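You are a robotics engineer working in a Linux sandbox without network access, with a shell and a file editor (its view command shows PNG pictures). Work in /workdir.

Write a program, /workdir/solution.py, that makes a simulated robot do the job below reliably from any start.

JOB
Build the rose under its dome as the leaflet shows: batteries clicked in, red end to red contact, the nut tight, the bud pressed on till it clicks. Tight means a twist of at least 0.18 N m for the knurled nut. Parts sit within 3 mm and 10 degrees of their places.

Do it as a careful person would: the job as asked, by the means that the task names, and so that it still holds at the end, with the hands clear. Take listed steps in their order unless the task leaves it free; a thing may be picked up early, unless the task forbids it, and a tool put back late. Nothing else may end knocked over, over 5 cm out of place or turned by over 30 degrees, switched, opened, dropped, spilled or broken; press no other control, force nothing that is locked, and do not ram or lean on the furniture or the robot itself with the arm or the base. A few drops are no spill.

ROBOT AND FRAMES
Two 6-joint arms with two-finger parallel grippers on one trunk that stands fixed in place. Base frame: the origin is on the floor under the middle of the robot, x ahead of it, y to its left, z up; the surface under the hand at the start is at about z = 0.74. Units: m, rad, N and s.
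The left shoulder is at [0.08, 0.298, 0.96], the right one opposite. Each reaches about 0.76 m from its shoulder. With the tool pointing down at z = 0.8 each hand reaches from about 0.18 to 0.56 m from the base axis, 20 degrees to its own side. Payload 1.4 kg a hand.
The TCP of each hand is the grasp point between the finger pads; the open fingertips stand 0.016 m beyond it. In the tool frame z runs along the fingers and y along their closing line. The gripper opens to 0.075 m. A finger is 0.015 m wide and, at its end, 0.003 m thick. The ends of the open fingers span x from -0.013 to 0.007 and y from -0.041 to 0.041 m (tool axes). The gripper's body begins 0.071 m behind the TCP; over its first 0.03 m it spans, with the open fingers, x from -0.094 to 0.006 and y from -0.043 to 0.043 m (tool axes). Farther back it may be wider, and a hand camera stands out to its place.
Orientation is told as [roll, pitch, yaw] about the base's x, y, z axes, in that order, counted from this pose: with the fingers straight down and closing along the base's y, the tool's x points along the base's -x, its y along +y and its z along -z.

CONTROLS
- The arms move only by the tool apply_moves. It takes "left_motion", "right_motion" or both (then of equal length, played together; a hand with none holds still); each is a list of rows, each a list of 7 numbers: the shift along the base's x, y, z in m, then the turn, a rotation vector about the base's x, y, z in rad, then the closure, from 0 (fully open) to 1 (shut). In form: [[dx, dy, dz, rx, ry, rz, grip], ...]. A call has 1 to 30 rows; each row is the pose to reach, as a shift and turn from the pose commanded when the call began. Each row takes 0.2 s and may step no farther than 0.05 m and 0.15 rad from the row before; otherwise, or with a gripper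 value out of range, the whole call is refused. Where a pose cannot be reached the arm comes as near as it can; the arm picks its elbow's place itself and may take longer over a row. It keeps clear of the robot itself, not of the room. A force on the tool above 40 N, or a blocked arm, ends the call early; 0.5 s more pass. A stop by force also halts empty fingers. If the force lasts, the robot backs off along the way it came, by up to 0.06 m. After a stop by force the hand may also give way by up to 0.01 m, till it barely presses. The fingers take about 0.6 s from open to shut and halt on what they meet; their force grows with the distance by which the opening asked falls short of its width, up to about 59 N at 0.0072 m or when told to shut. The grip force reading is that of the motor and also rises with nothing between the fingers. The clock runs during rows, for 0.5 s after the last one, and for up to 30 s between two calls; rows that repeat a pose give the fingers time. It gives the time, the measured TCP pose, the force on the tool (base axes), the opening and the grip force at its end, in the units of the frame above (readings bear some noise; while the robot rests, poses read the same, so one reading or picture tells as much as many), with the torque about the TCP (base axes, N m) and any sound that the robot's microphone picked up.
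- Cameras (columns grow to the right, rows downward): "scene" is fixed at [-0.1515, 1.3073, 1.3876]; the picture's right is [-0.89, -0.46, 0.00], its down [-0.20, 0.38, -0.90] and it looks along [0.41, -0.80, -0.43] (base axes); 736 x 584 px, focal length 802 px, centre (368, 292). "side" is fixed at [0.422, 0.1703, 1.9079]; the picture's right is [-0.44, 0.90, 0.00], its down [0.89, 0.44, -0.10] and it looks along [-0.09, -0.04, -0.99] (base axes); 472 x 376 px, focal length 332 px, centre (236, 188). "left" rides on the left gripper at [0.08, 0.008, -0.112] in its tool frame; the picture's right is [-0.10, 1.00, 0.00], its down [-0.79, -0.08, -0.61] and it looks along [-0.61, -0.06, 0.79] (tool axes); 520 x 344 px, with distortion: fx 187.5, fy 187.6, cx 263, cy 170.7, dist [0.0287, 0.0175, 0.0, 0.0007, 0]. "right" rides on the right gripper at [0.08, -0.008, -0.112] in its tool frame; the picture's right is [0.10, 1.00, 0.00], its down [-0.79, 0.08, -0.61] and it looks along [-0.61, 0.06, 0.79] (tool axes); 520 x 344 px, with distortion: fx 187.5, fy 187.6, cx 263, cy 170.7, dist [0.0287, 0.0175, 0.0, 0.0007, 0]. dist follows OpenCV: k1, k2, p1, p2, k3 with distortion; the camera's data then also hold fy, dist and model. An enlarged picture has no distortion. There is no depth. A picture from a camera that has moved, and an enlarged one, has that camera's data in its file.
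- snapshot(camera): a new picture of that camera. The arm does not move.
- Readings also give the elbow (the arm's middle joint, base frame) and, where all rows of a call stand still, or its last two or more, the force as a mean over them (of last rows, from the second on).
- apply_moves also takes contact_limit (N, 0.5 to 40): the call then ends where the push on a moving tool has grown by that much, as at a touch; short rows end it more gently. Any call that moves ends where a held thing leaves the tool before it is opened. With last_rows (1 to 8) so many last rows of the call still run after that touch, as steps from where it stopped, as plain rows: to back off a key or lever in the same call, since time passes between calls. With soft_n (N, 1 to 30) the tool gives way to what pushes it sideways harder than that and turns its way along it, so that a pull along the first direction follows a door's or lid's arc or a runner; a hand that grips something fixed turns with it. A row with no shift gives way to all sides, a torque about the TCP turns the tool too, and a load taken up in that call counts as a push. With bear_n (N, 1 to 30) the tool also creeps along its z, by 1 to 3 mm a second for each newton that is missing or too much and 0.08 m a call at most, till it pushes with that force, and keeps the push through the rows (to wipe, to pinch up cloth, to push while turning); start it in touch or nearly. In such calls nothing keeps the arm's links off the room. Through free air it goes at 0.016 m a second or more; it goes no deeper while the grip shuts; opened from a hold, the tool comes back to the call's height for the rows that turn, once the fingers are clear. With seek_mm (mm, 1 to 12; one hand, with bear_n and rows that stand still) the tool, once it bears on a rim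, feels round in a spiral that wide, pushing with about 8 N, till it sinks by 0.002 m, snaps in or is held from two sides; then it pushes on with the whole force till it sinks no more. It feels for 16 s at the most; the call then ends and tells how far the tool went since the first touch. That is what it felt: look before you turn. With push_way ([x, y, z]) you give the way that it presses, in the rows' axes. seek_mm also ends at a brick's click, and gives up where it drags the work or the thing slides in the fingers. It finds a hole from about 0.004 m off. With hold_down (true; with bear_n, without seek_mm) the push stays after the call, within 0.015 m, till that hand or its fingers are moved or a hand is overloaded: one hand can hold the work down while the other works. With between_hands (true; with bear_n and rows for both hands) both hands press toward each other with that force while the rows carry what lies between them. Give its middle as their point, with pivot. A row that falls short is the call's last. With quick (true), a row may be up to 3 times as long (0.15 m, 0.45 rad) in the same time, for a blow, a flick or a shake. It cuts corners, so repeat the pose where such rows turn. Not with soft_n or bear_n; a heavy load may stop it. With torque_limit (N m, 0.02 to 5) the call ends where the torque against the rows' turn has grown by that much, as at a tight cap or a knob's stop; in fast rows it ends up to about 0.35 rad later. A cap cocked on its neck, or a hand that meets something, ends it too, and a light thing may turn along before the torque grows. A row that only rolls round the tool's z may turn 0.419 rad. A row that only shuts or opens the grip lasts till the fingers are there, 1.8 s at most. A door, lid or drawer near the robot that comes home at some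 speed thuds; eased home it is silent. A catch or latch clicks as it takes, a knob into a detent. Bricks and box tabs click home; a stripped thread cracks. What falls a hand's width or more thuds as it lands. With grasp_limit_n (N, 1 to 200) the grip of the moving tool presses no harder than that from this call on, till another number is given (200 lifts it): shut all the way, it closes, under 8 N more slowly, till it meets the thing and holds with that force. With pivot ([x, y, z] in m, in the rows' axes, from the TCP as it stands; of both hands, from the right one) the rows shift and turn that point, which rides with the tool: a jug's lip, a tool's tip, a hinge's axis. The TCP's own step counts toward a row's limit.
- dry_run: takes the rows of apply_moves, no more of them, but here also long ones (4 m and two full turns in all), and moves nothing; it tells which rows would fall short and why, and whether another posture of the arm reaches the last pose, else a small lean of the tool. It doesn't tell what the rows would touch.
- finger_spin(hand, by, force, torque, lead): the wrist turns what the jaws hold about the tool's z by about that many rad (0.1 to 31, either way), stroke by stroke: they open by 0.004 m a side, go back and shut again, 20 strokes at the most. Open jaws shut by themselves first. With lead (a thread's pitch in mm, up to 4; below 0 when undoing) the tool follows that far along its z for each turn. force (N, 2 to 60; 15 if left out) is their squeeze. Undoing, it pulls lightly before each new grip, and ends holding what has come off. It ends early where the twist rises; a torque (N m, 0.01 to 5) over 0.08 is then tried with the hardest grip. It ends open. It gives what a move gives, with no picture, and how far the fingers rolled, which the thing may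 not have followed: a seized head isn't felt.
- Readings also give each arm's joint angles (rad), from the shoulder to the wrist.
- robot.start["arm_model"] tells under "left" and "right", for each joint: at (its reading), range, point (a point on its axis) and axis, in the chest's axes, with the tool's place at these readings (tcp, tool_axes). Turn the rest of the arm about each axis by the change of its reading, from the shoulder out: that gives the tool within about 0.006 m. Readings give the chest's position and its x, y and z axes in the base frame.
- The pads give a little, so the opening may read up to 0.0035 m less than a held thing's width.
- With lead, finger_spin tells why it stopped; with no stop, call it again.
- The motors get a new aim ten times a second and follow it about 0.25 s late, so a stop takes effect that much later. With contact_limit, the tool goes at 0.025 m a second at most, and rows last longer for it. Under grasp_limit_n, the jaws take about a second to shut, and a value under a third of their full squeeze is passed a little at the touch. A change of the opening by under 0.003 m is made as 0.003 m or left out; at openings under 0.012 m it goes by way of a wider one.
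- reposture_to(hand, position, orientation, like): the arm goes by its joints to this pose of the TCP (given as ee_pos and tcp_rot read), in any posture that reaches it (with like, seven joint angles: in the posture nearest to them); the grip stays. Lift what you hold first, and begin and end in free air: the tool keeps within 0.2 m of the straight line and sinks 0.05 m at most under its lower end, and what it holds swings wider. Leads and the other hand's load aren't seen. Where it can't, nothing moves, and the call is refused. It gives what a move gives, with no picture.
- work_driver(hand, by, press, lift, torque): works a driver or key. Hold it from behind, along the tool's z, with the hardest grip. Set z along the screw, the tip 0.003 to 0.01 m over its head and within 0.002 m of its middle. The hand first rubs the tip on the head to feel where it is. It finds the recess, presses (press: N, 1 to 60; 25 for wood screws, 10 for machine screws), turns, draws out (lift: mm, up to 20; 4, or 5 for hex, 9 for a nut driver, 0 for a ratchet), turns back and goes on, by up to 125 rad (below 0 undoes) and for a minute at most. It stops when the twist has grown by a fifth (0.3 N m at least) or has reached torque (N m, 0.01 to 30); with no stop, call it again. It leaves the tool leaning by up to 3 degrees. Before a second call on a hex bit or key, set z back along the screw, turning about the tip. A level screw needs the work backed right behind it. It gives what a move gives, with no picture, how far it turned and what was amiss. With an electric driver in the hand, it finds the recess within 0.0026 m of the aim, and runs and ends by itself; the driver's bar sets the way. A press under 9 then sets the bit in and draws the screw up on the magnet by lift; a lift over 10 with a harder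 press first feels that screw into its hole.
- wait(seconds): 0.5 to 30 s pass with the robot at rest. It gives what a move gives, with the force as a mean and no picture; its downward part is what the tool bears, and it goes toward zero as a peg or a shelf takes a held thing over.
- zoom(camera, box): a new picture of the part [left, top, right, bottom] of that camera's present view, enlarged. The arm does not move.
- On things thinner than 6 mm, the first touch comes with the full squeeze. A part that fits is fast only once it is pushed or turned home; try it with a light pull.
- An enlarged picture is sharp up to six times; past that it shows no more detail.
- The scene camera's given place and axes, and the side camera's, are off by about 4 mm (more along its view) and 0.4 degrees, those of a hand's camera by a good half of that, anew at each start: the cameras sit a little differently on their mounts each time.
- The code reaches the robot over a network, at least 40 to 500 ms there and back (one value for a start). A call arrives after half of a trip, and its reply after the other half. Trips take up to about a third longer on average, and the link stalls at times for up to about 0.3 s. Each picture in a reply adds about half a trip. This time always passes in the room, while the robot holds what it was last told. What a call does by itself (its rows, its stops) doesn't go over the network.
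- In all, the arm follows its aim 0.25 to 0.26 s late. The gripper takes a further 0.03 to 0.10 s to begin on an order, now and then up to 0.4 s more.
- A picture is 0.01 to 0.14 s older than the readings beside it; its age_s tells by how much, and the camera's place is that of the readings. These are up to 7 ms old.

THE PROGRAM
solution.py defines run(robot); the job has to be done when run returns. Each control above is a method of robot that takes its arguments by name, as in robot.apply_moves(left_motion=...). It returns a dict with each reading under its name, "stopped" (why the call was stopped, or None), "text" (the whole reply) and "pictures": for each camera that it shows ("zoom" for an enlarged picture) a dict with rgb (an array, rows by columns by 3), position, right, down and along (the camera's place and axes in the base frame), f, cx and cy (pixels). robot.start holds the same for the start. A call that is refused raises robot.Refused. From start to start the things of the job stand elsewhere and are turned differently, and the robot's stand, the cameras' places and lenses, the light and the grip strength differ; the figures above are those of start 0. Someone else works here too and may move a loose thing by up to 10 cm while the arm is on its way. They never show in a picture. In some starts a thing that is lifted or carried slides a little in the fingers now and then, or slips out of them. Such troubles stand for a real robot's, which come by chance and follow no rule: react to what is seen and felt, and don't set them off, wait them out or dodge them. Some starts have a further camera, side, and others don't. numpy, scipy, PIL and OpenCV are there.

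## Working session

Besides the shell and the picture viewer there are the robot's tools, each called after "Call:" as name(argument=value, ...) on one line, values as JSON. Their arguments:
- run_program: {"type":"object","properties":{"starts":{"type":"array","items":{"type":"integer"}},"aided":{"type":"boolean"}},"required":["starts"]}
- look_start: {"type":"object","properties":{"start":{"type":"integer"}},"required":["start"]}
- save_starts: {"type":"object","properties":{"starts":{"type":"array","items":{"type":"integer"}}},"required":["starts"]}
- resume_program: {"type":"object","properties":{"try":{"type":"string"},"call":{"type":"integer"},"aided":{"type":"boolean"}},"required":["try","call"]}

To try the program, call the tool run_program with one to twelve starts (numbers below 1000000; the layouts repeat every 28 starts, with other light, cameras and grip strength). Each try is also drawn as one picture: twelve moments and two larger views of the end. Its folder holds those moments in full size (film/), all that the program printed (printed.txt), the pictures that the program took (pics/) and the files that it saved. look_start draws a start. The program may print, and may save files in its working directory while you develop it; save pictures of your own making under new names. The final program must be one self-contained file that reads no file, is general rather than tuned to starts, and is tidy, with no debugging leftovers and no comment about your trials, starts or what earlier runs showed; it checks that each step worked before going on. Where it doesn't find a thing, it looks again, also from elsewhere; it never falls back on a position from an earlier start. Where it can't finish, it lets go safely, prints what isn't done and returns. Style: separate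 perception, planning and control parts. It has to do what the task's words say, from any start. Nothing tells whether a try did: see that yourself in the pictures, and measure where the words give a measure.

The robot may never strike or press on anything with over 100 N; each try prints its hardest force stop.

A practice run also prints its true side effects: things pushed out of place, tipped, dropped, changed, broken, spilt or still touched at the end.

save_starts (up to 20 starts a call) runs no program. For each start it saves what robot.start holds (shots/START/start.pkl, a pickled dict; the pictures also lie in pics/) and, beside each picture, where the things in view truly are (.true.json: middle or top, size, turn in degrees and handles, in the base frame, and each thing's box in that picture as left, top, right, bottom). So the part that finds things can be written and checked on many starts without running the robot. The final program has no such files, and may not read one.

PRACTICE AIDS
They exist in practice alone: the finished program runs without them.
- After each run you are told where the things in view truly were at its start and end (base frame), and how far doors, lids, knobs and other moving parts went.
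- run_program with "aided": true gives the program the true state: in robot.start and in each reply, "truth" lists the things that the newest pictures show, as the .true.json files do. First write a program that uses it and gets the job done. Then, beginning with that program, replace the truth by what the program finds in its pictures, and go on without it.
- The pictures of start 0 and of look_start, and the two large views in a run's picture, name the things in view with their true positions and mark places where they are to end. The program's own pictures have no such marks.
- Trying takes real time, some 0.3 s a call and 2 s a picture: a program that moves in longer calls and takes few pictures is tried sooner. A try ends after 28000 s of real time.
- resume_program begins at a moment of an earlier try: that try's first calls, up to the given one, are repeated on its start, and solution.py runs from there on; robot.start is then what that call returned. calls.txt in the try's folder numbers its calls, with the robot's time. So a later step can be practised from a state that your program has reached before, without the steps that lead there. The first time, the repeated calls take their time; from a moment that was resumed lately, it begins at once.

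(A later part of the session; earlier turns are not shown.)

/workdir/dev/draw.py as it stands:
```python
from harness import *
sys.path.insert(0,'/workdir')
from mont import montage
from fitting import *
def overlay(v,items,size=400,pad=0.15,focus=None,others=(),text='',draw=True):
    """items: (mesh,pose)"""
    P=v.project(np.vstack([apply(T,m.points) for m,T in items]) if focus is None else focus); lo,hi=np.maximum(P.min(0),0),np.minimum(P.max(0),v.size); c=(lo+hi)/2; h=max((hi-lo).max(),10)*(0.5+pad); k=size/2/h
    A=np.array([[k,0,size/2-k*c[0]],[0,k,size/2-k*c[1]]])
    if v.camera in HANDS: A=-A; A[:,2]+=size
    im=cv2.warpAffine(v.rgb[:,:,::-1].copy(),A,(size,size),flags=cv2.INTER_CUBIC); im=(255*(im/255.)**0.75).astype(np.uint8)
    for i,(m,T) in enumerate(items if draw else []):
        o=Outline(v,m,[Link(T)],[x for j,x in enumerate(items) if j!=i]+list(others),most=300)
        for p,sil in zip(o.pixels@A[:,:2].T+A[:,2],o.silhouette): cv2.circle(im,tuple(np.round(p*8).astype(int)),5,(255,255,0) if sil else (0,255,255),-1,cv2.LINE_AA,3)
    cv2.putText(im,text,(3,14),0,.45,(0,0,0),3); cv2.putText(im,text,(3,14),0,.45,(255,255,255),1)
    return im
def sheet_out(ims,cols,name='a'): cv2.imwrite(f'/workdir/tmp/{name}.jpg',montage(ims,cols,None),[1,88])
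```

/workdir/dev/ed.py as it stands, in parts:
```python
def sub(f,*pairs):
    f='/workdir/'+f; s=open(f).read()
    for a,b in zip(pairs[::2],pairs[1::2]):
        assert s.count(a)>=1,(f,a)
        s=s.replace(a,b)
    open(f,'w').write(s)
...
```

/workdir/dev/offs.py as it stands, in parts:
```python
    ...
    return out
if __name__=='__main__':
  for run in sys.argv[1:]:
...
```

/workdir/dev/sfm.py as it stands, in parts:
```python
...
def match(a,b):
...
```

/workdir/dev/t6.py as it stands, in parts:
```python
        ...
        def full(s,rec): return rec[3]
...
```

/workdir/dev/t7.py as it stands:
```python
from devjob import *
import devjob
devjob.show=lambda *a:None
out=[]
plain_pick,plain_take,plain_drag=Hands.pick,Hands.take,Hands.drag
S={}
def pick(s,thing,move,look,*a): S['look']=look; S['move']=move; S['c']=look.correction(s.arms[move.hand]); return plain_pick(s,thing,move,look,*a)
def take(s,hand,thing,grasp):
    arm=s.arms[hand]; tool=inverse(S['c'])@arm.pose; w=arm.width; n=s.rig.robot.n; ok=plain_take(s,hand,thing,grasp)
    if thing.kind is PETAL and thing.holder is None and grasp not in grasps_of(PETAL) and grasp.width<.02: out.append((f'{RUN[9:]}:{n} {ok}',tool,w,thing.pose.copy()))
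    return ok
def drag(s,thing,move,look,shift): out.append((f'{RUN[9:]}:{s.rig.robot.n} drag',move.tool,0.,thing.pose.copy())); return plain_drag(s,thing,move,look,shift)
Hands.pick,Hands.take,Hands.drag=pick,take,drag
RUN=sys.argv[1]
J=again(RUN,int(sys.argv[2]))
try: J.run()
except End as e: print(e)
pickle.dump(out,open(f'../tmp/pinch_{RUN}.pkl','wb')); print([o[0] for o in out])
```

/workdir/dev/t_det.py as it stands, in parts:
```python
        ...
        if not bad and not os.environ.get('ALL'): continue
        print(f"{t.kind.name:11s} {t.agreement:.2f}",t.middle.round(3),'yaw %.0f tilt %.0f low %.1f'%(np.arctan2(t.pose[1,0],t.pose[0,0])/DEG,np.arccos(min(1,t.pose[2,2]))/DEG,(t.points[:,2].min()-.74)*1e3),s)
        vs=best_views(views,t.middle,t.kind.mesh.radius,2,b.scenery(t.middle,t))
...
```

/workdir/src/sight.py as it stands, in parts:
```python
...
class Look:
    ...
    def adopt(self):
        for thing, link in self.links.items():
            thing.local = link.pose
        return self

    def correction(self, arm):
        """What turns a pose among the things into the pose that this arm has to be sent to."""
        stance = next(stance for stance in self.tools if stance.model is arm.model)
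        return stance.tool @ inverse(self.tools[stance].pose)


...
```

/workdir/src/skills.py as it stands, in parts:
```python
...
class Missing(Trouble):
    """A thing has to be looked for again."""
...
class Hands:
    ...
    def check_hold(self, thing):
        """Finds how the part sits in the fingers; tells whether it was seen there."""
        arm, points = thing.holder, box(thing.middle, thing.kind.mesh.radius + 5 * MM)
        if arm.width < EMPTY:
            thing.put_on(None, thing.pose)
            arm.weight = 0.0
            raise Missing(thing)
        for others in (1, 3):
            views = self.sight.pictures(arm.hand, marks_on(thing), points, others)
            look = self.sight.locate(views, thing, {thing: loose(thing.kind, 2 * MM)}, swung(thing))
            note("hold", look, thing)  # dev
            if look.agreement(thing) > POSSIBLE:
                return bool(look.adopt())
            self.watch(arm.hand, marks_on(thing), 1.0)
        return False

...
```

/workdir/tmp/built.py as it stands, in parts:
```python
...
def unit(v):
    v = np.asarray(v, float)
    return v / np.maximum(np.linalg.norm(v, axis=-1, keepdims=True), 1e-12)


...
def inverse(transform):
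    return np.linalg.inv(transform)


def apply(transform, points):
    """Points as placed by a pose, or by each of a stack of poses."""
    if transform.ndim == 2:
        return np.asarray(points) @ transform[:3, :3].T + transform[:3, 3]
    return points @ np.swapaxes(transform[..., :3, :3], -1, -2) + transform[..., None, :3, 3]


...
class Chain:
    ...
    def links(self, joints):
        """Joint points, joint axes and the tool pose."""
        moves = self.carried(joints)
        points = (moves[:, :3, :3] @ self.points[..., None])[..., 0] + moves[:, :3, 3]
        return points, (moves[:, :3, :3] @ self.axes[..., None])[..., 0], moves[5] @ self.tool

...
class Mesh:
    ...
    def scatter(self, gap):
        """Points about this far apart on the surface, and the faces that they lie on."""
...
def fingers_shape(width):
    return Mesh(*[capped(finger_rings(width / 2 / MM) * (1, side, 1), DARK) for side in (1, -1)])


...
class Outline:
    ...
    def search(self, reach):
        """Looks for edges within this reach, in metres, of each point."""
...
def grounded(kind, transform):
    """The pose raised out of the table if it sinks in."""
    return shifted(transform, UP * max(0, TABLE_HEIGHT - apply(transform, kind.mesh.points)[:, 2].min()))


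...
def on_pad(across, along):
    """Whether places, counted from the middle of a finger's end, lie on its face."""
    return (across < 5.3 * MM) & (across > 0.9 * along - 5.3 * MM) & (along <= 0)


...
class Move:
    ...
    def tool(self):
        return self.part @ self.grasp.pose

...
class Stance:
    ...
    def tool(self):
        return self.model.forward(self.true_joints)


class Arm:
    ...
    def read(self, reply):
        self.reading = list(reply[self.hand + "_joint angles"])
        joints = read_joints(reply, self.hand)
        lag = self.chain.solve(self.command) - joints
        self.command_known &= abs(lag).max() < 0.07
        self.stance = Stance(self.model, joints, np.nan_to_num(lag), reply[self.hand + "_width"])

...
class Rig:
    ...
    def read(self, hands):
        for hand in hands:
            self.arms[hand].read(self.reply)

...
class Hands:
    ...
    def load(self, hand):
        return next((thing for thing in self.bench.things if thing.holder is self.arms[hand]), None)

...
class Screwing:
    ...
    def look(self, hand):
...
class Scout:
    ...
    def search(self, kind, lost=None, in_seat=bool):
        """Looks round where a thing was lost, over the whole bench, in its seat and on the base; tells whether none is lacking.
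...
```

```bash
cd /workdir/dev; export OMP_NUM_THREADS=1; timeout 550 python3 t7.py 045_start97 568 | tail -1; cat > t8.py <<'E'
from devjob import *
def draw(name,tool,w,part,k=5):
    P=apply(part,PETAL.mesh.scatter(.5*MM)[0]); mid=apply(part,PETAL.mesh.middle)
    h=unit(tool[:3,2]*(1,1,0)); s=np.cross(UP,h)
    F=[apply(tool,fingers_shape(w).scatter(.7*MM)[0])][0]; loc=apply(inverse(tool),F); F=F[loc[:,2]>-.015]; loc=loc[loc[:,2]>-.015]
    ims=[]
    tip=apply(tool,TIP); lp=apply(inverse(tool),P)-TIP; pad=on_pad(lp[:,0],lp[:,2]); band=(lp[:,0]<5.3*MM)&(lp[:,0]>np.minimum(0,.9*lp[:,2])-5.3*MM)
    for a,b,o in ((h,s,mid),(tool[:3,2],tool[:3,1]*np.sign(tool[2,1]),tip)):
        im=np.full((300,340,3),255,np.uint8); kk=k*(.7 if o is mid else 1.6)
        def put(X,c):
            for u,v in np.c_[170+(X-o)@a*1e3*kk,150-(X-o)@b*1e3*kk].astype(int):
                if 0<=u<340 and 0<=v<300: im[v,u]=c
        put(P if o is mid else P[band],(0,0,220)); put(F,(60,60,60)); put(P[pad],(0,170,0))
        if o is tip: put(tip*(1,1,0)+TABLE_HEIGHT*UP+np.linspace(-.03,.03,200)[:,None]*h,(200,100,0))
        cv2.putText(im,name+' low %.1f'%((F[:,2].min()-TABLE_HEIGHT)*1e3) if o is mid else 'petal low %.1f roll %.0f'%((P[:,2].min()-TABLE_HEIGHT)*1e3,np.arcsin(abs(tool[2,1]))/DEG),(3,14),0,.5,(0,0,0),1); ims.append(im)
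    return np.hstack(ims)
if __name__=='__main__':
    ims=[draw(*o) for f in sys.argv[1:] for o in pickle.load(open(f,'rb'))]; ims+=[ims[0]*0]*(-len(ims)%3)
    cv2.imwrite('../tmp/a.jpg',np.vstack([np.hstack(ims[i:i+3]) for i in range(0,len(ims),3)]))
E
python3 t8.py ../tmp/pinch_045_start90.pkl ../tmp/pinch_045_start97.pkl
```

```text
['97:575 drag', '97:607 drag', '97:616 True', '97:647 False', '97:656 False', '97:702 False', '97:709 False', '97:717 False']
```

View /workdir/tmp/a.jpg

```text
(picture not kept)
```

```bash
cd /workdir; cat > dev/t9.py <<'E'
import glob,re,collections,numpy as np
D=collections.defaultdict(list)
for f in sorted(glob.glob('runs/03[3-9]_*/notes.txt')+glob.glob('runs/04*/notes.txt')):
    L=[l for l in open(f).read().split('\n') if 'regain' not in l]; first=True
    for i,l in enumerate(L):
        if '=====' in l: first=True
        m=re.match(r'\[(\d+)\] PLAN (?:\w+ )?(\w+) (\w+) (\S+) (\S+) w',l)
        if not m or not first: continue
        first=False
        d=re.search(r'before pick .*? d\[(\S+) (\S+) (\S+) .*\] (\S+)',L[i+1]); e=[k for k in L[i+1:i+9] if 'elbow' in k]
        if d and e: D[m[2],int(np.digitize(float(e[0].split()[-1]),[.9,1.3,1.8])),int(float(m[5])>35)].append(float(d[3]))
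for k in sorted(D):
    if len(D[k])>3: print(k,len(D[k]),np.percentile(D[k],[10,50,90]).round(1))
E
python3 dev/t9.py; grep -v '^import\|^from' src/survey.py; grep -n 'def tool_link' -A12 src/calibration.py; grep -n 'def hovering' -A16 src/*.py
```

```text
('battery', 0, 0) 14 [-3.2 -1.7 -0.7]
('battery', 1, 0) 21 [-2.3 -1.2  0.1]
('battery', 2, 0) 38 [-1.6 -0.7 -0.2]
('battery', 2, 1) 4 [-1.8 -1.  -0.5]
('battery', 3, 0) 34 [-1.1 -0.4  0.5]
('battery', 3, 1) 11 [-0.9 -0.6  0.4]
('bud', 0, 0) 6 [-1.6 -1.4 -0.8]
('bud', 0, 1) 4 [-1.8 -0.8 -0.6]
('bud', 1, 0) 10 [-1.8 -0.8 -0. ]
('bud', 2, 0) 9 [-1.4 -1.  -0. ]
('bud', 3, 0) 22 [-0.7  0.   0.8]
('calyx', 0, 0) 4 [-0.9 -0.2  0.2]
('calyx', 1, 0) 10 [-0.8 -0.2  0.2]
('calyx', 1, 1) 5 [-2.1 -1.5 -0.2]
('calyx', 2, 0) 16 [-0.8 -0.3  0.2]
('calyx', 3, 0) 21 [-1.3 -0.3  0.4]
('calyx', 3, 1) 4 [-0.8 -0.4  0.3]
('cover', 1, 0) 11 [0.  0.6 1.2]
('cover', 2, 0) 17 [0.2 1.  1.9]
('cover', 3, 0) 37 [-0.1  0.7  1.7]
('dome', 1, 0) 7 [-0.1  0.3  0.8]
('dome', 1, 1) 17 [-0.9 -0.3  0.3]
('dome', 2, 0) 12 [-0.1  0.2  1.4]
('dome', 2, 1) 11 [-1.1 -0.2  0.4]
('dome', 3, 1) 4 [-0.1  0.2  0.6]
('leaf', 0, 0) 4 [-1.8 -0.8 -0.2]
('leaf', 0, 1) 4 [-1.6 -1.  -0.6]
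('leaf', 1, 0) 26 [-1.5 -0.4  0.7]
('leaf', 1, 1) 12 [-1.9 -1.  -0.6]
('leaf', 2, 0) 59 [-0.6 -0.2  0.5]
('leaf', 2, 1) 6 [-0.6 -0.2  0.2]
('leaf', 3, 0) 63 [-0.6  0.   1. ]
('leaf', 3, 1) 13 [-0.4  0.   1. ]
('nut', 1, 0) 22 [-0.4 -0.1  0.5]
('nut', 2, 0) 9 [-0.7 -0.4  0.7]
('nut', 3, 0) 29 [-0.4  0.3  1.5]
('petal', 0, 0) 43 [-2.1 -1.2  0.1]
('petal', 0, 1) 35 [-3.2 -1.7 -0.3]
('petal', 1, 0) 38 [-1.8 -0.9 -0.1]
('petal', 1, 1) 39 [-1.9 -1.2 -0.2]
('petal', 2, 0) 36 [-1.7 -0.9  0. ]
('petal', 2, 1) 4 [-1.3 -0.4  0.4]
('petal', 3, 0) 36 [-1.3 -0.5  0.2]
('petal', 3, 1) 5 [-2.1 -1.2 -0.1]
('ring', 0, 0) 5 [-1.3 -0.7 -0.1]
('ring', 0, 1) 6 [-1.9 -1.4 -0.6]
('ring', 1, 0) 23 [-1.2 -0.2  0.7]
('ring', 1, 1) 29 [-1.8 -0.7  0.4]
('ring', 2, 0) 5 [-1.8  0.   0.4]
('ring', 2, 1) 9 [-1.5 -0.5  1.7]
('ring', 3, 0) 20 [-1.  -0.   0.9]
('ring', 3, 1) 14 [-1.3 -0.6  0.4]
('stem', 0, 0) 9 [-0.8 -0.5 -0. ]
('stem', 1, 0) 32 [-0.9 -0.3  0.5]
('stem', 2, 0) 18 [-0.7 -0.1  0.4]

# ----------------------------------------------------------------------------
# The first round of pictures, from high above the bench.
# ----------------------------------------------------------------------------
SURVEY_POSTURES = np.array([
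    [-0.18, -0.01, 1.93, 1.37, 0.99, 0.40], [-0.39, 0.69, 0.65, 1.40, 1.09, 1.48], [0.93, -0.93, 2.29, 1.19, 2.24, 1.56],
    [0.66, -0.30, 2.07, 0.85, 1.58, 0.56], [-0.46, -0.10, 1.88, 1.20, 1.01, -1.23], [-1.34, -0.21, 2.05, 0.71, 0.76, -1.86],
    [-1.09, 0.17, 1.64, 1.04, 0.91, -1.77], [-0.40, 0.80, 0.66, 1.37, 1.18, -1.84], [0.07, 0.44, 1.45, 0.91, 2.19, -1.94],
    [0.50, 0.10, 0.95, 1.39, 1.32, -1.02], [0.09, 0.44, 1.25, 1.29, 0.99, -1.61], [0.13, 0.15, 1.79, 0.50, 1.07, -0.57]])
BENCH = np.stack(np.meshgrid(np.arange(0.18, 0.81, 0.03), np.arange(-0.66, 0.76, 0.03), [TABLE_HEIGHT + 0.01]), -1).reshape(-1, 3)


def survey(rig, cameras):
    """Gives the pictures for the calibration, all pictures of the bench, and those of each hand's own fingers."""
    whole, enlarged, fingers = [], [], {}
    for arm in rig.arms.values():
        arm.closure = 0.8
    for index, posture in enumerate(SURVEY_POSTURES):
        rig.follow({hand: [posture] for hand in HANDS})
        for hand in HANDS:
            rig.regain(hand)
            whole.append(cameras.take(hand))
            enlarged += cameras.beyond_fingers(hand)
            if index == 0:
                fingers[hand] = [whole[-1], cameras.enlarge(hand, apply(rig.arms[hand].pose, [[0, 0, 0.03], [0, 0, -0.065]]))]
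    rig.follow({hand: [PARKED] for hand in HANDS})
    for camera in cameras.fixed:
        whole += [cameras.take(camera)] + cameras.tiles(camera, BENCH, 2.6)
    return whole, whole + enlarged, fingers


def calibrate(cameras, whole, views, fingers):
    """Finds the arms' errors and the cameras' places; gives how many features each hand's pictures shared."""
    calibration = cameras.calibration
    cameras.balance([view for view in views if view.camera not in HANDS or view not in whole])
    for view in whole + sum(fingers.values(), []):
        view.palette = cameras.palettes[view.camera]
    for hand in HANDS:
        calibration.seat_camera(hand, fingers[hand])
    calibration.place(whole)
    for view in whole:
        calibration.add(view)
    return calibration.solve()


def first_look(rig, cameras):
    """Calibrates the robot and finds what is on the bench."""
    whole, views, fingers = survey(rig, cameras)
    calibration, bench = cameras.calibration, Bench()
    calibrate(cameras, whole, views, fingers)
    calibration.pin(views)
    chart = Chart(views, BENCH_LOW, BENCH_HIGH)
    bench.find_table(chart)
    calibration.level(bench.find_flat_things(chart))
    calibration.pin(views)
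    chart = Chart(views, BENCH_LOW, BENCH_HIGH)
    bench.find_leaflet(calibration.points, views)
    bench.find_tall_things(chart)
    bench.find_small_parts(chart)
    for thing in bench.of(BASE) + bench.of(CALYX):
        thing.pose = spun_to_marks(thing.kind, thing.pose, best_views(views, thing.middle, thing.kind.mesh.radius, 8))
    calibration.views = calibration.features = calibration.links = []
    return bench
35:    def tool_link(self, stance):
36-        slopes = stance.model.chain.jacobian(stance.true_joints)
37-        return Link.upright(stance.tool, (slopes * JOINT_SCATTER ** 2) @ slopes.T + spread(1.2 * MM, 3e-3))
38-
39-    def place(self, views):
40-        """Hangs the views on their true poses as far as known; gives the tool link for each stance."""
41-        stances = {stance for view in views for stance in view.stances.values()}
42-        tools, stands = {stance: self.tool_link(stance) for stance in stances}, {}
43-        for view in views:
44-            if view.camera in HANDS:
45-                view.links = [tools[view.stances[view.camera]], Link(self.arms[view.camera].camera_in_tool)]
46-            else:
47-                stand = Link(nudged(view.given, self.fixed.get(view.camera, np.zeros(6))), spread(0.7 * MM, 7e-4))
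src/spotting.py:168:def hovering(kind, transform, scenery):
src/spotting.py-169-    """How far a part at this pose would hang in the air or sink into the table."""
src/spotting.py-170-    points = apply(transform, kind.mesh.scatter(4 * MM)[0])
src/spotting.py-171-    ground = surroundings(scenery, points.mean(0), kind.mesh.radius + 0.02)
src/spotting.py-172-    gap = cdist(points, ground).min(initial=1) - 1.5 * MM
src/spotting.py-173-    lowest = points[:, 2].min() - TABLE_HEIGHT
src/spotting.py-174-    return max(min(lowest, gap), -lowest)
src/spotting.py-175-
src/spotting.py-176-
src/spotting.py-177-def grounded(kind, transform):
src/spotting.py-178-    """The pose raised out of the table if it sinks in."""
src/spotting.py-179-    return shifted(transform, UP * max(0, TABLE_HEIGHT - apply(transform, kind.mesh.points)[:, 2].min()))
src/spotting.py-180-
src/spotting.py-181-
src/spotting.py-182-def silhouette_gains(kind, lying, centre, shifts, views, scenery):
src/spotting.py-183-    """How well the views' colours bear out each attitude with its middle at each shift from the centre."""
src/spotting.py-184-    mesh = kind.mesh
```

```bash
cd /workdir; cp -r src tmp/src_045; cat dev/ed.py; grep -n 'class Link' -A28 src/fitting.py; python3 - <<'E'
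import sys; sys.path.insert(0,'dev')
from ed import *
sub('src/sight.py','''    def correction(self, arm):''','''    def ground(self, thing):
        """Raises a loose thing out of the table, and the hands with it, as an arm far out is unsure of its height."""
        rise = grounded(thing.kind, self.links[thing].pose) @ inverse(self.links[thing].pose)
        for link in (self.links[thing], *self.tools.values()):
            link.pose = rise @ link.pose
        return self

    def correction(self, arm):''')
sub('src/skills.py','''            raise Missing(thing)
        return look.adopt()''','''            raise Missing(thing)
        return look.ground(thing).adopt()''')
E
head -12 src/sight.py
```

```text
def sub(f,*pairs):
    f='/workdir/'+f; s=open(f).read()
    for a,b in zip(pairs[::2],pairs[1::2]):
        assert s.count(a)>=1,(f,a)
        s=s.replace(a,b)
    open(f,'w').write(s)
def cut(f,a,b,new=''):
    """replace from a up to (not including) b"""
    f='/workdir/'+f; s=open(f).read(); i=s.index(a); j=s.index(b,i+1) if b else len(s); open(f,'w').write(s[:i]+new+s[j:])
import copy
import itertools
import numpy as np
from geometry import *
from kinematics import *
from shapes import *
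from robotshape import *
from fitting import *
from spotting import *
from bench import *
from control import *
from cameras import *
```

```bash
cd /workdir && wc -l src/*.py && diff -r src tmp/src_045 | head -60
```

```text
    91 src/armmodel.py
   249 src/bench.py
   223 src/calibration.py
    74 src/cameras.py
   152 src/collision.py
    55 src/colours.py
   251 src/control.py
   230 src/fitter.py
   181 src/fitting.py
   106 src/geometry.py
   211 src/grasps.py
   289 src/job.py
   106 src/kinematics.py
    56 src/leaflet.py
   104 src/meshes.py
   457 src/planner.py
    51 src/robotshape.py
   135 src/scout.py
   148 src/screwing.py
   165 src/shapes.py
   195 src/sight.py
   252 src/skills.py
   268 src/spotting.py
    69 src/survey.py
   126 src/views.py
  4244 total
diff -r src/sight.py tmp/src_045/sight.py
92,98d91
<     def ground(self, thing):
<         """Raises a loose thing out of the table, and the hands with it, as an arm far out is unsure of its height."""
<         rise = grounded(thing.kind, self.links[thing].pose) @ inverse(self.links[thing].pose)
<         for link in (self.links[thing], *self.tools.values()):
<             link.pose = rise @ link.pose
<         return self
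< 
diff -r src/skills.py tmp/src_045/skills.py
172c172
<         return look.ground(thing).adopt()
---
>         return look.adopt()
```

```bash
cd /workdir && cat src/grasps.py
```

```text
from functools import lru_cache
import itertools
import cv2
import numpy as np
from geometry import *
from shapes import *
from robotshape import *
from collision import *

# ----------------------------------------------------------------------------
# Ways to hold each kind of part.
# ----------------------------------------------------------------------------
STANDOFF = 0.045
TIP = np.array([0.9 * MM, 0, FINGERTIP])


def backed(tools, distance):
    """Tool poses drawn back along their fingers."""
    return tools @ pose(-distance * UP)


class Grasp:
    """A tool pose in the part's frame; settled is where it is once the part has swivelled into line with the pads."""

    def __init__(self, kind, transform, width, cost=0.0, settled=None, gaps=(7, 4.5, 2.8), places=True, passes=False):
        self.kind, self.pose, self.width, self.cost = kind, transform, width, cost
        self.settled = transform if settled is None else settled
        self.places, self.passes = places, passes
        self.openings = [min(width + 2 * gap * MM, FULL_OPENING) for gap in gaps]

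    @lru_cache(4096)
    def fits(self, opening):
        """Whether the fingers get round the part at this opening, and shut on it where they should."""
        if not opening:
            return True
        part = own_surface(self.kind)
        coming = moved(np.array([backed(self.pose, back) for back in (0, 0.01, 0.025)]), hand_balls(round(opening, 3)))
        shut = moved(self.settled, hand_balls(round(self.width + 3 * MM, 3)))
        return part.room(coming, 2 * MM).min() > 1.5 * MM and part.room(shut, 2 * MM) > 0.6 * MM


@lru_cache
def own_surface(kind):
    return Obstacles([surface(kind.mesh, np.eye(4))])


def pinch(centre, closing, approach, depth):
    """The tool pose with the fingertips this many millimetres beyond a point."""
    return pose(np.asarray(centre) * MM, frame(approach, closing)) @ at(0.45 * depth - 0.9, 0, depth - FINGERTIP / MM)


def on_pad(across, along):
    """Whether places, counted from the middle of a finger's end, lie on its face."""
    return (across < 5.3 * MM) & (across > 0.9 * along - 5.3 * MM) & (along <= 0)


def squared_up(kind, tool):
    """The tool pose near this one at which the fingers shut furthest on a thin part, and the width between them."""
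    slopes = np.stack(np.meshgrid(*[np.linspace(-0.4, 0.4, 33)] * 2), -1).reshape(-1, 2)
    for _ in range(2):
        points = apply(inverse(tool), kind.mesh.scatter(MM)[0]) - TIP
        points = points[on_pad(points[:, 0], points[:, 2])]
        middle = points.mean(0)
        sides = points[:, 1] - slopes @ (points - middle)[:, [0, 2]].T
        highs, lows = (sides + 0.05 * points[:, 2]).max(1), (sides - 0.05 * points[:, 2]).min(1)
        best = (highs - lows).argmin()
        centre = TIP + (middle[0], (highs + lows)[best] / 2, middle[2])
        tool = tool @ pose(centre, rotation([-slopes[best, 1], 0, slopes[best, 0]])) @ pose(-centre * (1, 0, 1))
    return tool, (highs - lows)[best]


def across_axis(kind, width, spots, tilts, yaws=(0,), **options):
    """Pinches across the part's axis; spots are (height, depth) in order of merit, tilt 0 comes from the top."""
    return [Grasp(kind, at(yaw=yaw) @ at(z=height, pitch=tilt) @ pinch((0, 0, 0), Y_AXIS, -UP, depth), width * MM,
                  0.15 * rank, **options)
            for (rank, (height, depth)), tilt, yaw in itertools.product(enumerate(spots), tilts, yaws)]


def tab_pinches():
    """A petal is light and swivels into line when its tab is pinched askew."""
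    grasps = []
    for straight in across_axis(PETAL, 4, [(-6, 4), (-6, 2.2)], range(-180, 180, 15), (0, 180)):
        for twist, roll in itertools.product(range(-30, 31, 15), (-18, 0, 18)):
            askew = at(z=13) @ at(yaw=twist, roll=roll) @ at(z=-13)
            grasps.append(Grasp(PETAL, straight.pose @ askew, 4 * MM, straight.cost + (twist / 35) ** 2 + (roll / 25) ** 2,
                                straight.pose, (8, 5.5, 3.5), places=False))
    return grasps


def edge_pinches():
    """Across a petal's whole width."""
    edge = petal_wall(0.7, 1.0)
    straight = [Grasp(PETAL, at(edge[0], 0, edge[2]) @ at(yaw=yaw, pitch=tilt) @ pinch((0, 0, 0), Y_AXIS, -UP, depth),
                      44 * MM, 1.2 + 0.2 * (depth < 4), places=False)
                for yaw in (0, 180) for tilt in range(-180, 180, 15) for depth in (5, 2.5)]
    return straight


def wall_pinches():
    grasps = []
    for up, across, slant, side in itertools.product((0.75, 0.86), (0, -0.35, 0.35, -0.65, 0.65), range(-80, 81, 20), (1, -1)):
        centre, higher, beside = petal_wall(np.array([0, 0.01, 0]) + up, np.array([0, 0, 0.01]) + across)
        normal = unit(np.cross(beside - centre, higher - centre))
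        approach = rotation(normal * slant * DEG) @ (np.cross(normal, np.cross(normal, UP)))
        tool, width = squared_up(PETAL, pinch(centre, side * normal, approach, 4))
        if width < 4.5 * MM:
            grasps.append(Grasp(PETAL, tool, width + 0.5 * MM, 100 * width + 0.3 * (slant / 80) ** 2, gaps=(6, 4), passes=True))
    return grasps


def blade_pinches():
    slope = at(35, 0, 20, pitch=-10)
    pinches = [squared_up(LEAF, slope @ at(yaw=yaw) @ pinch((0, 0, 0), side * UP, -X_AXIS, 3))
               for yaw in range(-100, 101, 20) for side in (1, -1)]
    return [Grasp(LEAF, tool, width + 0.5 * MM, 0.5 + 100 * width, passes=True) for tool, width in pinches]


def cone_pinches():
    """The top of a bud is all that stands out when it leans in the flower."""
    return [Grasp(BUD, at(z=31, pitch=tilt) @ at(roll=roll) @ pinch((0, 0, 0), Y_AXIS, -UP, depth), (11 + depth) * MM,
                  10 - 0.3 * depth, gaps=(6, 4), places=False)
            for depth in (6, 4.5, 3) for tilt in range(-45, 46, 15) for roll in (-8, 0, 8)]


def presses(kind):
    """Holds for pressing a part home, counted from its top: the bud is pinched, else the shut fingertips are set on it."""
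    if kind is BUD:
        return across_axis(kind, 17, [(-8.3, 3), (-7.3, 3)], range(-75, 76, 5))
    return [Grasp(kind, at(pitch=tilt) @ pinch((0, 0, 0), Y_AXIS, -UP, 0) @ at(np.clip(tilt / 8, -4, 4)), 0.0)
            for tilt in range(-70, 71, 10)]


@lru_cache
def grasps_of(kind):
    every, upper = range(-180, 180, 15), range(-120, 121, 12)
    sideways = [tilt * side for tilt in range(30, 151, 12) for side in (1, -1)]
    return {
        BATTERY: lambda: across_axis(kind, 14, [(0, 4.5), (0, 3.2), (0, 2)], sideways),
        COVER: lambda: across_axis(kind, 32, [(10.5, 5), (12, 5), (14, 5)], range(-60, 61, 10)),
        NUT: lambda: across_axis(kind, 31, [(6.5, 5), (8, 5), (9.5, 5), (10, 4)], every, (0, 90)),
        STEM: lambda: (across_axis(kind, 6, [(70, 9), (90, 8), (70, 3)], upper, passes=True)
                       + across_axis(kind, 6, [(70, 9), (70, 3), (70, 1.5), (45, 1.5), (70, 0), (45, 0)], sideways)),
        LEAF: lambda: blade_pinches() + across_axis(kind, 14, [(7, 4.5), (10, 4.5), (12.5, 4)], every,
                                                    [yaw + side for yaw in range(-45, 46, 15) for side in (0, 180)]),
        CALYX: lambda: across_axis(kind, 39, [(14, 6), (17, 5)], every, range(0, 90, 15)),
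        PETAL: lambda: tab_pinches() + edge_pinches() + wall_pinches(),
        LARGE_RING: lambda: across_axis(kind, 53, [(33, 5.5), (34.5, 4)], upper, gaps=(7, 4.5)),
        SMALL_RING: lambda: across_axis(kind, 36, [(29.5, 4)], upper, gaps=(7, 4.5)),
        BUD: lambda: (across_axis(kind, 17, [(25.5, 4), (26.5, 4)], upper, passes=True) + cone_pinches()
                      + across_axis(kind, 15.5, [(10, 4), (8, 4), (7, 2.5)], sideways, places=False)),
        DOME: lambda: across_axis(kind, 23.6, [(175, 9)], range(-90, 91, 10), gaps=(10, 7)),
    }[kind]()


# ----------------------------------------------------------------------------
# Makeshift holds on a part that lies badly, for the attitudes that the arm can take there.
# ----------------------------------------------------------------------------
CELL = 1.25 * MM
DISCS = [cv2.getStructuringElement(cv2.MORPH_ELLIPSE, (size, size)) for size in (5, 9)]
PAD = np.uint8(on_pad(*np.meshgrid(np.arange(-21, 5) * CELL, np.arange(-18, 1) * CELL)))


def tips_drop(matrix, width):
    """How far the lowest corner of the fingers' ends lies under the point between them."""
    return 5.3 * MM * abs(matrix[2, 0]) + (width / 2 + 2.4 * MM) * abs(matrix[2, 1])


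def snatches(kind, part, matrices):
    """Pinches at the places where the width between the fingers changes least with an error in their place."""
    middle, grasps = apply(part, kind.mesh.middle), []
    points = apply(part, kind.mesh.scatter(max(1.1 * MM, kind.mesh.radius / 35))[0]) - middle
    half = int(kind.mesh.radius / CELL) + 10
    across, along = np.meshgrid(*[np.arange(-half, half + 1) * CELL] * 2)
    for matrix in matrices:
        local = points @ matrix
        cells = tuple(np.round(local[:, [2, 0]].T / CELL).astype(int) + half)
        sides = np.full((2, *across.shape), -1, np.float32)
        for side, way in zip(sides, (1, -1)):
            np.maximum.at(side, cells, np.float32(way * local[:, 1]))
            side[:] = cv2.dilate(side, PAD, anchor=(21, 18))
        width, tips = sides.sum(0), np.stack([across, (sides[0] - sides[1]) / 2, along], -1)
        near_loss, far_loss = (width - cv2.erode(width, disc) for disc in DISCS)
        cost = (0.4 * near_loss + 0.15 * np.minimum(far_loss, 6 * MM)) / MM + 12 * np.hypot(across, along)
        lowest_corner = tips @ matrix[2] - tips_drop(matrix, width + 6 * MM)
        cost[(width < 0) | (width > 0.062) | (near_loss > 1.6 * MM) | (lowest_corner < points[:, 2].min() + 1.2 * MM)] = np.inf
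        for _ in range(4):
            cell = np.unravel_index(cost.argmin(), cost.shape)
            pinched = local[on_pad(*(local - tips[cell] - (0, 0, CELL / 2))[:, [0, 2]].T)]
            if cost[cell] == np.inf or not len(pinched):
                break
            touches = [pinched[way * pinched[:, 1] > (way * pinched[:, 1]).max() - 0.5 * MM].mean(0) for way in (1, -1)]
            slant = (np.linalg.norm((touches[0] - touches[1])[[0, 2]]) - 2 * MM) / (width[cell] + 4 * MM)
            if slant < 0.55:
                tool = pose(middle + matrix @ (tips[cell] - TIP), matrix)
                grasps.append(Grasp(kind, inverse(part) @ tool, max(float(width[cell]), 2 * MM),
                                    cost[cell] + 5 * max(0, slant) ** 2, places=False))
            cost[np.hypot(across - across[cell], along - along[cell]) < 7 * MM] = np.inf
    return grasps


def holds_down(kind, part, matrices):
    """The shut fingertips set on the low, open places of a flat part."""
    points, grasps = apply(part, kind.mesh.scatter(4 * MM)[0]), []
    outline = cv2.convexHull(np.float32(points[:, :2]))
    depths = np.array([cv2.pointPolygonTest(outline, np.float32(point[:2]), True) for point in points])
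    spots = np.flatnonzero((depths > 7 * MM) & (points[:, 2] < points[:, 2].min() + 6 * MM))
    for matrix, spot in zip(matrices, itertools.cycle(spots)):
        tool = inverse(part) @ pose(points[spot] + (tips_drop(matrix, 0) + MM) * UP - matrix @ TIP, matrix)
        if own_surface(kind).room(moved(shifted(tool, 3 * MM * part[2, :3]), hand_balls(0.0))) > 0.5 * MM:
            grasps.append(Grasp(kind, tool, 0.0, 100 * (depths.max() - depths[spot]), gaps=(0,)))
    return grasps
```

```bash
cd /workdir && cat src/job.py
```

```text
import collections
import numpy as np
from geometry import *
from kinematics import *
from shapes import *
from calibration import *
from control import *
from cameras import *
from leaflet import *
from planner import *
from survey import *
from sight import *
from skills import *
from fitter import *
from screwing import *
from scout import *

# ----------------------------------------------------------------------------
# The leaflet's steps in turn, each checked and tried again if need be.
# ----------------------------------------------------------------------------
TRIES, MOST_SECONDS = 10, 3600


class Job:
    def __init__(self, robot):
        calibration = Calibration()
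        self.rig, self.models = Rig(robot, calibration.arms), calibration.arms
        cameras = Cameras(self.rig, calibration)
        self.bench = first_look(self.rig, cameras)
        self.sight = Sight(self.rig, cameras, self.bench)
        self.hands = Hands(self.rig, self.sight, self.bench)
        self.scout = Scout(self.hands)
        self.fitted, self.done, self.strays = {}, set(), []

    def planner(self, thing, step):
        return Planner(self.models, self.bench, thing, step)

    def on_base(self, thing):
        return np.linalg.norm((thing.middle - self.bench.of(BASE)[0].middle)[:2]) < 0.07

    def fell_home(self, step, thing):
        """Whether a part that was lost over the base is seen in or just off its seat; it is then booked as it lies."""
        if thing.kind is not step.kind or step.name in self.fitted or not self.bench.of(BASE) or not self.on_base(thing):
            return False
        base, lost = self.bench.of(BASE)[0], thing.pose
        seats, views = step.seat @ thing.kind.turns, self.scout.views_of_base()
        thing.place = seats[turn_angles(base.pose @ seats, lost).argmin()]
        thing.put_on(self.bench.of(step.target)[0], base.pose @ thing.place)
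        self.fitted[step.name] = thing
        look, seated = self.inspect(step, views)
        seen = look.agreement(thing) > LIKELY
        if not seated:
            self.unfit(step.name, thing.holder.pose @ look.links[thing].pose if seen else lost)
        self.bench.things += [thing] * seen
        return seen

    def take_stock(self, step):
        """Finds again whatever has been moved or lost, and what is needed for a step."""
        self.strays += [thing for thing in self.scout.moved_things() if thing not in self.strays]
        while self.strays:
            thing = self.strays.pop()
            if thing in self.bench.things and thing.holder is None:
                self.scout.search(thing.kind, thing, lambda: self.fell_home(step, thing))
        for needed in (BASE, step.kind):
            if self.bench.lacks(needed) and not self.scout.search(needed):
                raise Trouble(f"the {needed.name} is not to be found")

    def hems_in(self, other, thing, step):
        """Whether a part could be picked up if another one beside it were gone."""
        return (other is not thing and np.linalg.norm(other.middle - thing.middle) < other.kind.mesh.radius + 0.1
                and Planner(self.models, self.bench.without(other), thing, step).pick(thing.pose))

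    def plan_pick(self, step):
        """The planner of the handiest part for a step, and its move. One that lies amiss on the base comes first.

        Proper grasps go before makeshift ones and those before dragging, until they have failed twice.
        If there is no way, a part that hems one in is taken instead.
        """
        things = self.bench.loose(step.kind)
        planners = [self.planner(thing, step) for thing in list(filter(self.on_base, things)) or things]
        ways = [Planner.pick, Planner.snatch, Planner.drag]
        for rank in range(len(ways)):
            plans = [(planner, move) for planner in planners
                     if (move := ways[(rank + len(planner.thing.failures) // 2) % len(ways)](planner, planner.thing.pose))]
            if plans:
                return min(plans, key=lambda plan: plan[1].cost + len(plan[0].thing.failures))
        for later in self.steps_left():
            for other in self.bench.loose(later.kind):
                if any(self.hems_in(other, thing, step) for thing in things):
                    planner = self.planner(other, later)
                    if move := planner.pick(other.pose):
                        return planner, move
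        raise Missing(things[0], "cannot be picked up")

    def pick_up(self, step):
        for _ in range(6):
            planner, move = self.plan_pick(step)
            thing, spin = planner.thing, inverse(planner.thing.pose) @ move.part
            note("PLAN", step.name, move.hand, "%.1f" % move.cost, lean_of(move.tool) / DEG + 1, "w", move.grasp.width, "makeshift" * (move.grasp not in planner.grasps), move.shift)  # dev
            thing.failures += (move.tool,)
            look = self.hands.approach(thing, move)
            confirmed = planner.confirm(move, thing.pose @ spin)
            if confirmed and move.shift is None:
                return self.hands.pick(thing, confirmed, look, max(LIFT, step.entry * self.on_base(thing)))
            if confirmed:
                self.hands.drag(thing, confirmed, look, move.shift)
        raise Trouble(f"there is no room for the fingers at the {step.kind.name}")

    def fetch(self, step):
        """Gets a part into a hand that can seat it; gives the part and that hand's move."""
        for _ in range(7):
            if not any(map(self.hands.load, HANDS)):
                self.pick_up(step)
            thing = next(filter(None, map(self.hands.load, HANDS)))
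            planner, hand, held = self.planner(thing, step), thing.holder.hand, self.hands.held(thing)
            firm = thing.kind in (PETAL, LEAF) or self.hands.grasp in planner.grasps
            if thing.kind is not step.kind:
                self.put_away(step)
            elif (move := planner.seat(hand, held)) and not planner.outdone(move):
                note("seat", "%.1f" % move.cost, np.arccos(-move.tool[2, 2]) / DEG + 1, move.release)  # dev
                return thing, move
            elif firm and (move := planner.handover(hand, held)):
                self.hands.hand_over(thing, move)
            elif move := planner.stage(hand, held):
                note("stage", move.part[:3, 3])  # dev
                self.hands.set_down(thing, move)
            elif move := planner.turn_over(hand, held):
                note("turn over")  # dev
                self.hands.hand_over(thing, move)
            else:
                self.put_away(step)
        raise Trouble(f"no hand can seat the {step.name}")

    def inspect(self, step, views):
        """Looks for a part in and above its seat; gives the look, and whether it has the part in the seat."""
        thing = self.fitted[step.name]
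        seat = inverse(thing.holder.place) @ thing.place
        higher = [shifted(seat, height * UP) for height in np.arange(6 * MM, step.mouth + 6 * MM, 6 * MM)]
        doubts = {**neighbour_doubts(self.bench, thing.holder, thing.middle), thing: loose(thing.kind, 2.5 * MM, 4 * DEG)}
        look = self.sight.locate(views, thing, doubts, higher)
        found = look.links[thing].pose
        miss = apply(found, thing.kind.mesh.middle) - apply(seat, thing.kind.mesh.middle)
        note("raw", miss)  # dev
        miss[2] -= np.clip(miss[2], 0, 0 if thing.clicked else step.leeway)
        near = np.linalg.norm(miss[:2]) < step.tolerance and abs(miss[2]) < 3.5 * MM
        lean = turn_angles(found, seat) if thing.kind.symmetry in (1, 4) else np.arccos(min(1, found[:3, 2] @ seat[:3, 2]))
        note("CHECK", look, thing, thing.holder, miss, "%.0f" % (lean / DEG))  # dev
        return look, look.agreement(thing) > LIKELY and near and lean < 10 * DEG

    def unfit(self, name, transform):
        """Counts a part as loose again."""
        thing = self.fitted.pop(name)
        thing.put_on(None, transform)
        thing.clicked = False
        self.done.discard(name)
        return thing

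    def audit(self, views):
        """Strikes off the parts that these views show to be gone from their seats."""
        for name, thing in reversed(list(self.fitted.items())):
            look = self.sight.examine(views, built_doubts(thing))
            share, count = look.fit.agreement(look.links[thing])
            note("audit", name, "%.2f" % share, count)  # dev
            if share < 0.25 and count > 150 and not any(other.holder is thing for other in self.fitted.values()):
                self.strays.append(self.unfit(name, thing.pose))

    def check(self, step, hand):
        """Makes sure that a part that was let go is in its seat; one that is seen nowhere else is taken to be."""
        thing = self.fitted[step.name]
        marks, points = marks_on(thing), box(thing.middle, thing.kind.mesh.radius + 0.01)
        look, seated = self.inspect(step, self.sight.pictures(hand, marks, points, 2))
        if not seated:
            views = self.scout.views_round(marks, box(thing.middle, thing.kind.mesh.radius + 0.03), 2)
            look, seated = self.inspect(step, views)
        if seated:
            look.adopt()
        elif look.misplaced(thing):
            raise Missing(self.bench.of(BASE)[0])
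        elif look.agreement(thing) > LIKELY:
            self.unfit(step.name, thing.holder.pose @ look.links[thing].pose)
        else:
            self.audit(views)
            if step.name in self.fitted and self.scout.lies_elsewhere(thing):
                self.bench.things.remove(self.unfit(step.name, thing.pose))
        if step.name not in self.fitted:
            raise Trouble("it is not in its seat")

    def recover(self, step):
        """Gets the hands clear after trouble, and finds out whether they still hold anything."""
        for hand in HANDS:
            thing, arm = self.hands.load(hand), self.rig.arms[hand]
            gripping = arm.closure == 1 and arm.width > EMPTY
            if gripping and not thing:
                self.rig.open_to(hand, arm.width + 12 * MM)
            if gripping or thing:
                self.hands.rise(hand, 0.04)
            self.rig.regain(hand)
            if thing and not self.hands.check_hold(thing):
                self.put_away(step)
                raise Missing(thing)

    def put_away(self, step):
        for thing in filter(None, map(self.hands.load, HANDS)):
            move = self.planner(thing, step).put_away(thing.holder.hand, self.hands.held(thing), thing.pose)
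            if move:
                self.hands.set_down(thing, move)

    def click_in(self, step):
        thing = self.fitted[step.name]
        move = self.planner(thing, step).press()
        if not move:
            raise Trouble("no hand can press it home")
        note("poke", move.hand, "%.1f" % move.cost, np.arccos(-move.tool[2, 2]) / DEG + 1)  # dev
        press_home(self.hands, thing, move)
        self.check(step, move.hand)
        if not thing.clicked:
            raise Trouble("it does not click")

    def carry_out(self, step):
        hand = HANDS[0]
        if step.name not in self.fitted:
            thing, move = self.fetch(step)
            hand = move.hand
            (Covering if step.kind is DOME else Insertion)(self.hands, thing, step, self.bench.of(step.target)[0], move).run()
            self.fitted[step.name] = thing
        self.check(step, hand)
        if step.kind is NUT and not Screwing(self.hands, self.fitted[step.name], self.bench.of(BASE)[0]).run():
            self.unfit(step.name, self.fitted[step.name].pose @ pose(2 * NUT.mesh.middle) @ at(pitch=180))
            raise Trouble("it finds no thread, so it is taken to lie upside down")
        if step.clicks and not self.fitted[step.name].clicked:
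            self.click_in(step)
        self.done.add(step.name)
        self.rig.clicked = False

    def steps_left(self):
        return [step for step in STEPS if step.name not in self.done]

    def next_step(self):
        steps = self.steps_left()
        alike = [step for step in steps if step.kind is steps[0].kind]
        begun = [step for step in alike if step.name in self.fitted]
        if begun:
            return begun[0]
        if steps[0].kind in IN_ANY_ORDER and self.bench.of(BASE):
            return hardest_first(self.models, self.bench, alike)[0]
        return steps[0]

    def stand_down(self, step):
        """Sets down what is held and takes the hands clear."""
        for action in (lambda: self.put_away(step), *[lambda hand=hand: self.hands.park(hand) for hand in HANDS]):
            try:
                action()
            except Exception as trouble:
                print(trouble)

    def run(self):
        failures, step, troubled = collections.Counter(), None, False
        while self.steps_left() and max(failures.values(), default=0) < TRIES and self.rig.time < MOST_SECONDS:
            try:
                if troubled:
                    self.recover(step)
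                step = self.next_step()
                self.take_stock(step)
                self.carry_out(step)
                troubled = False
                checkpoint(self, step)  # dev
            except Exception as trouble:
                print(f"{step.name}: {trouble}")
                isinstance(trouble, Trouble) or print(__import__("traceback").format_exc())  # dev
                note("TROUBLE", str(trouble))  # dev
                self.strays += [trouble.thing] if isinstance(trouble, Missing) else []
                failures[step.name] += 1
                troubled = True
        self.stand_down(step)
        left = [step.name for step in self.steps_left()]
        print("Not done: " + ", ".join(left) if left else "The rose stands under its dome.")


def checkpoint(job, step):  # dev
    pass  # dev


def run(robot):
    try:
        job = Job(robot)
    except Exception as trouble:
        print(f"Nothing is done, as the bench could not be surveyed: {trouble}")
    else:
        job.run()
```

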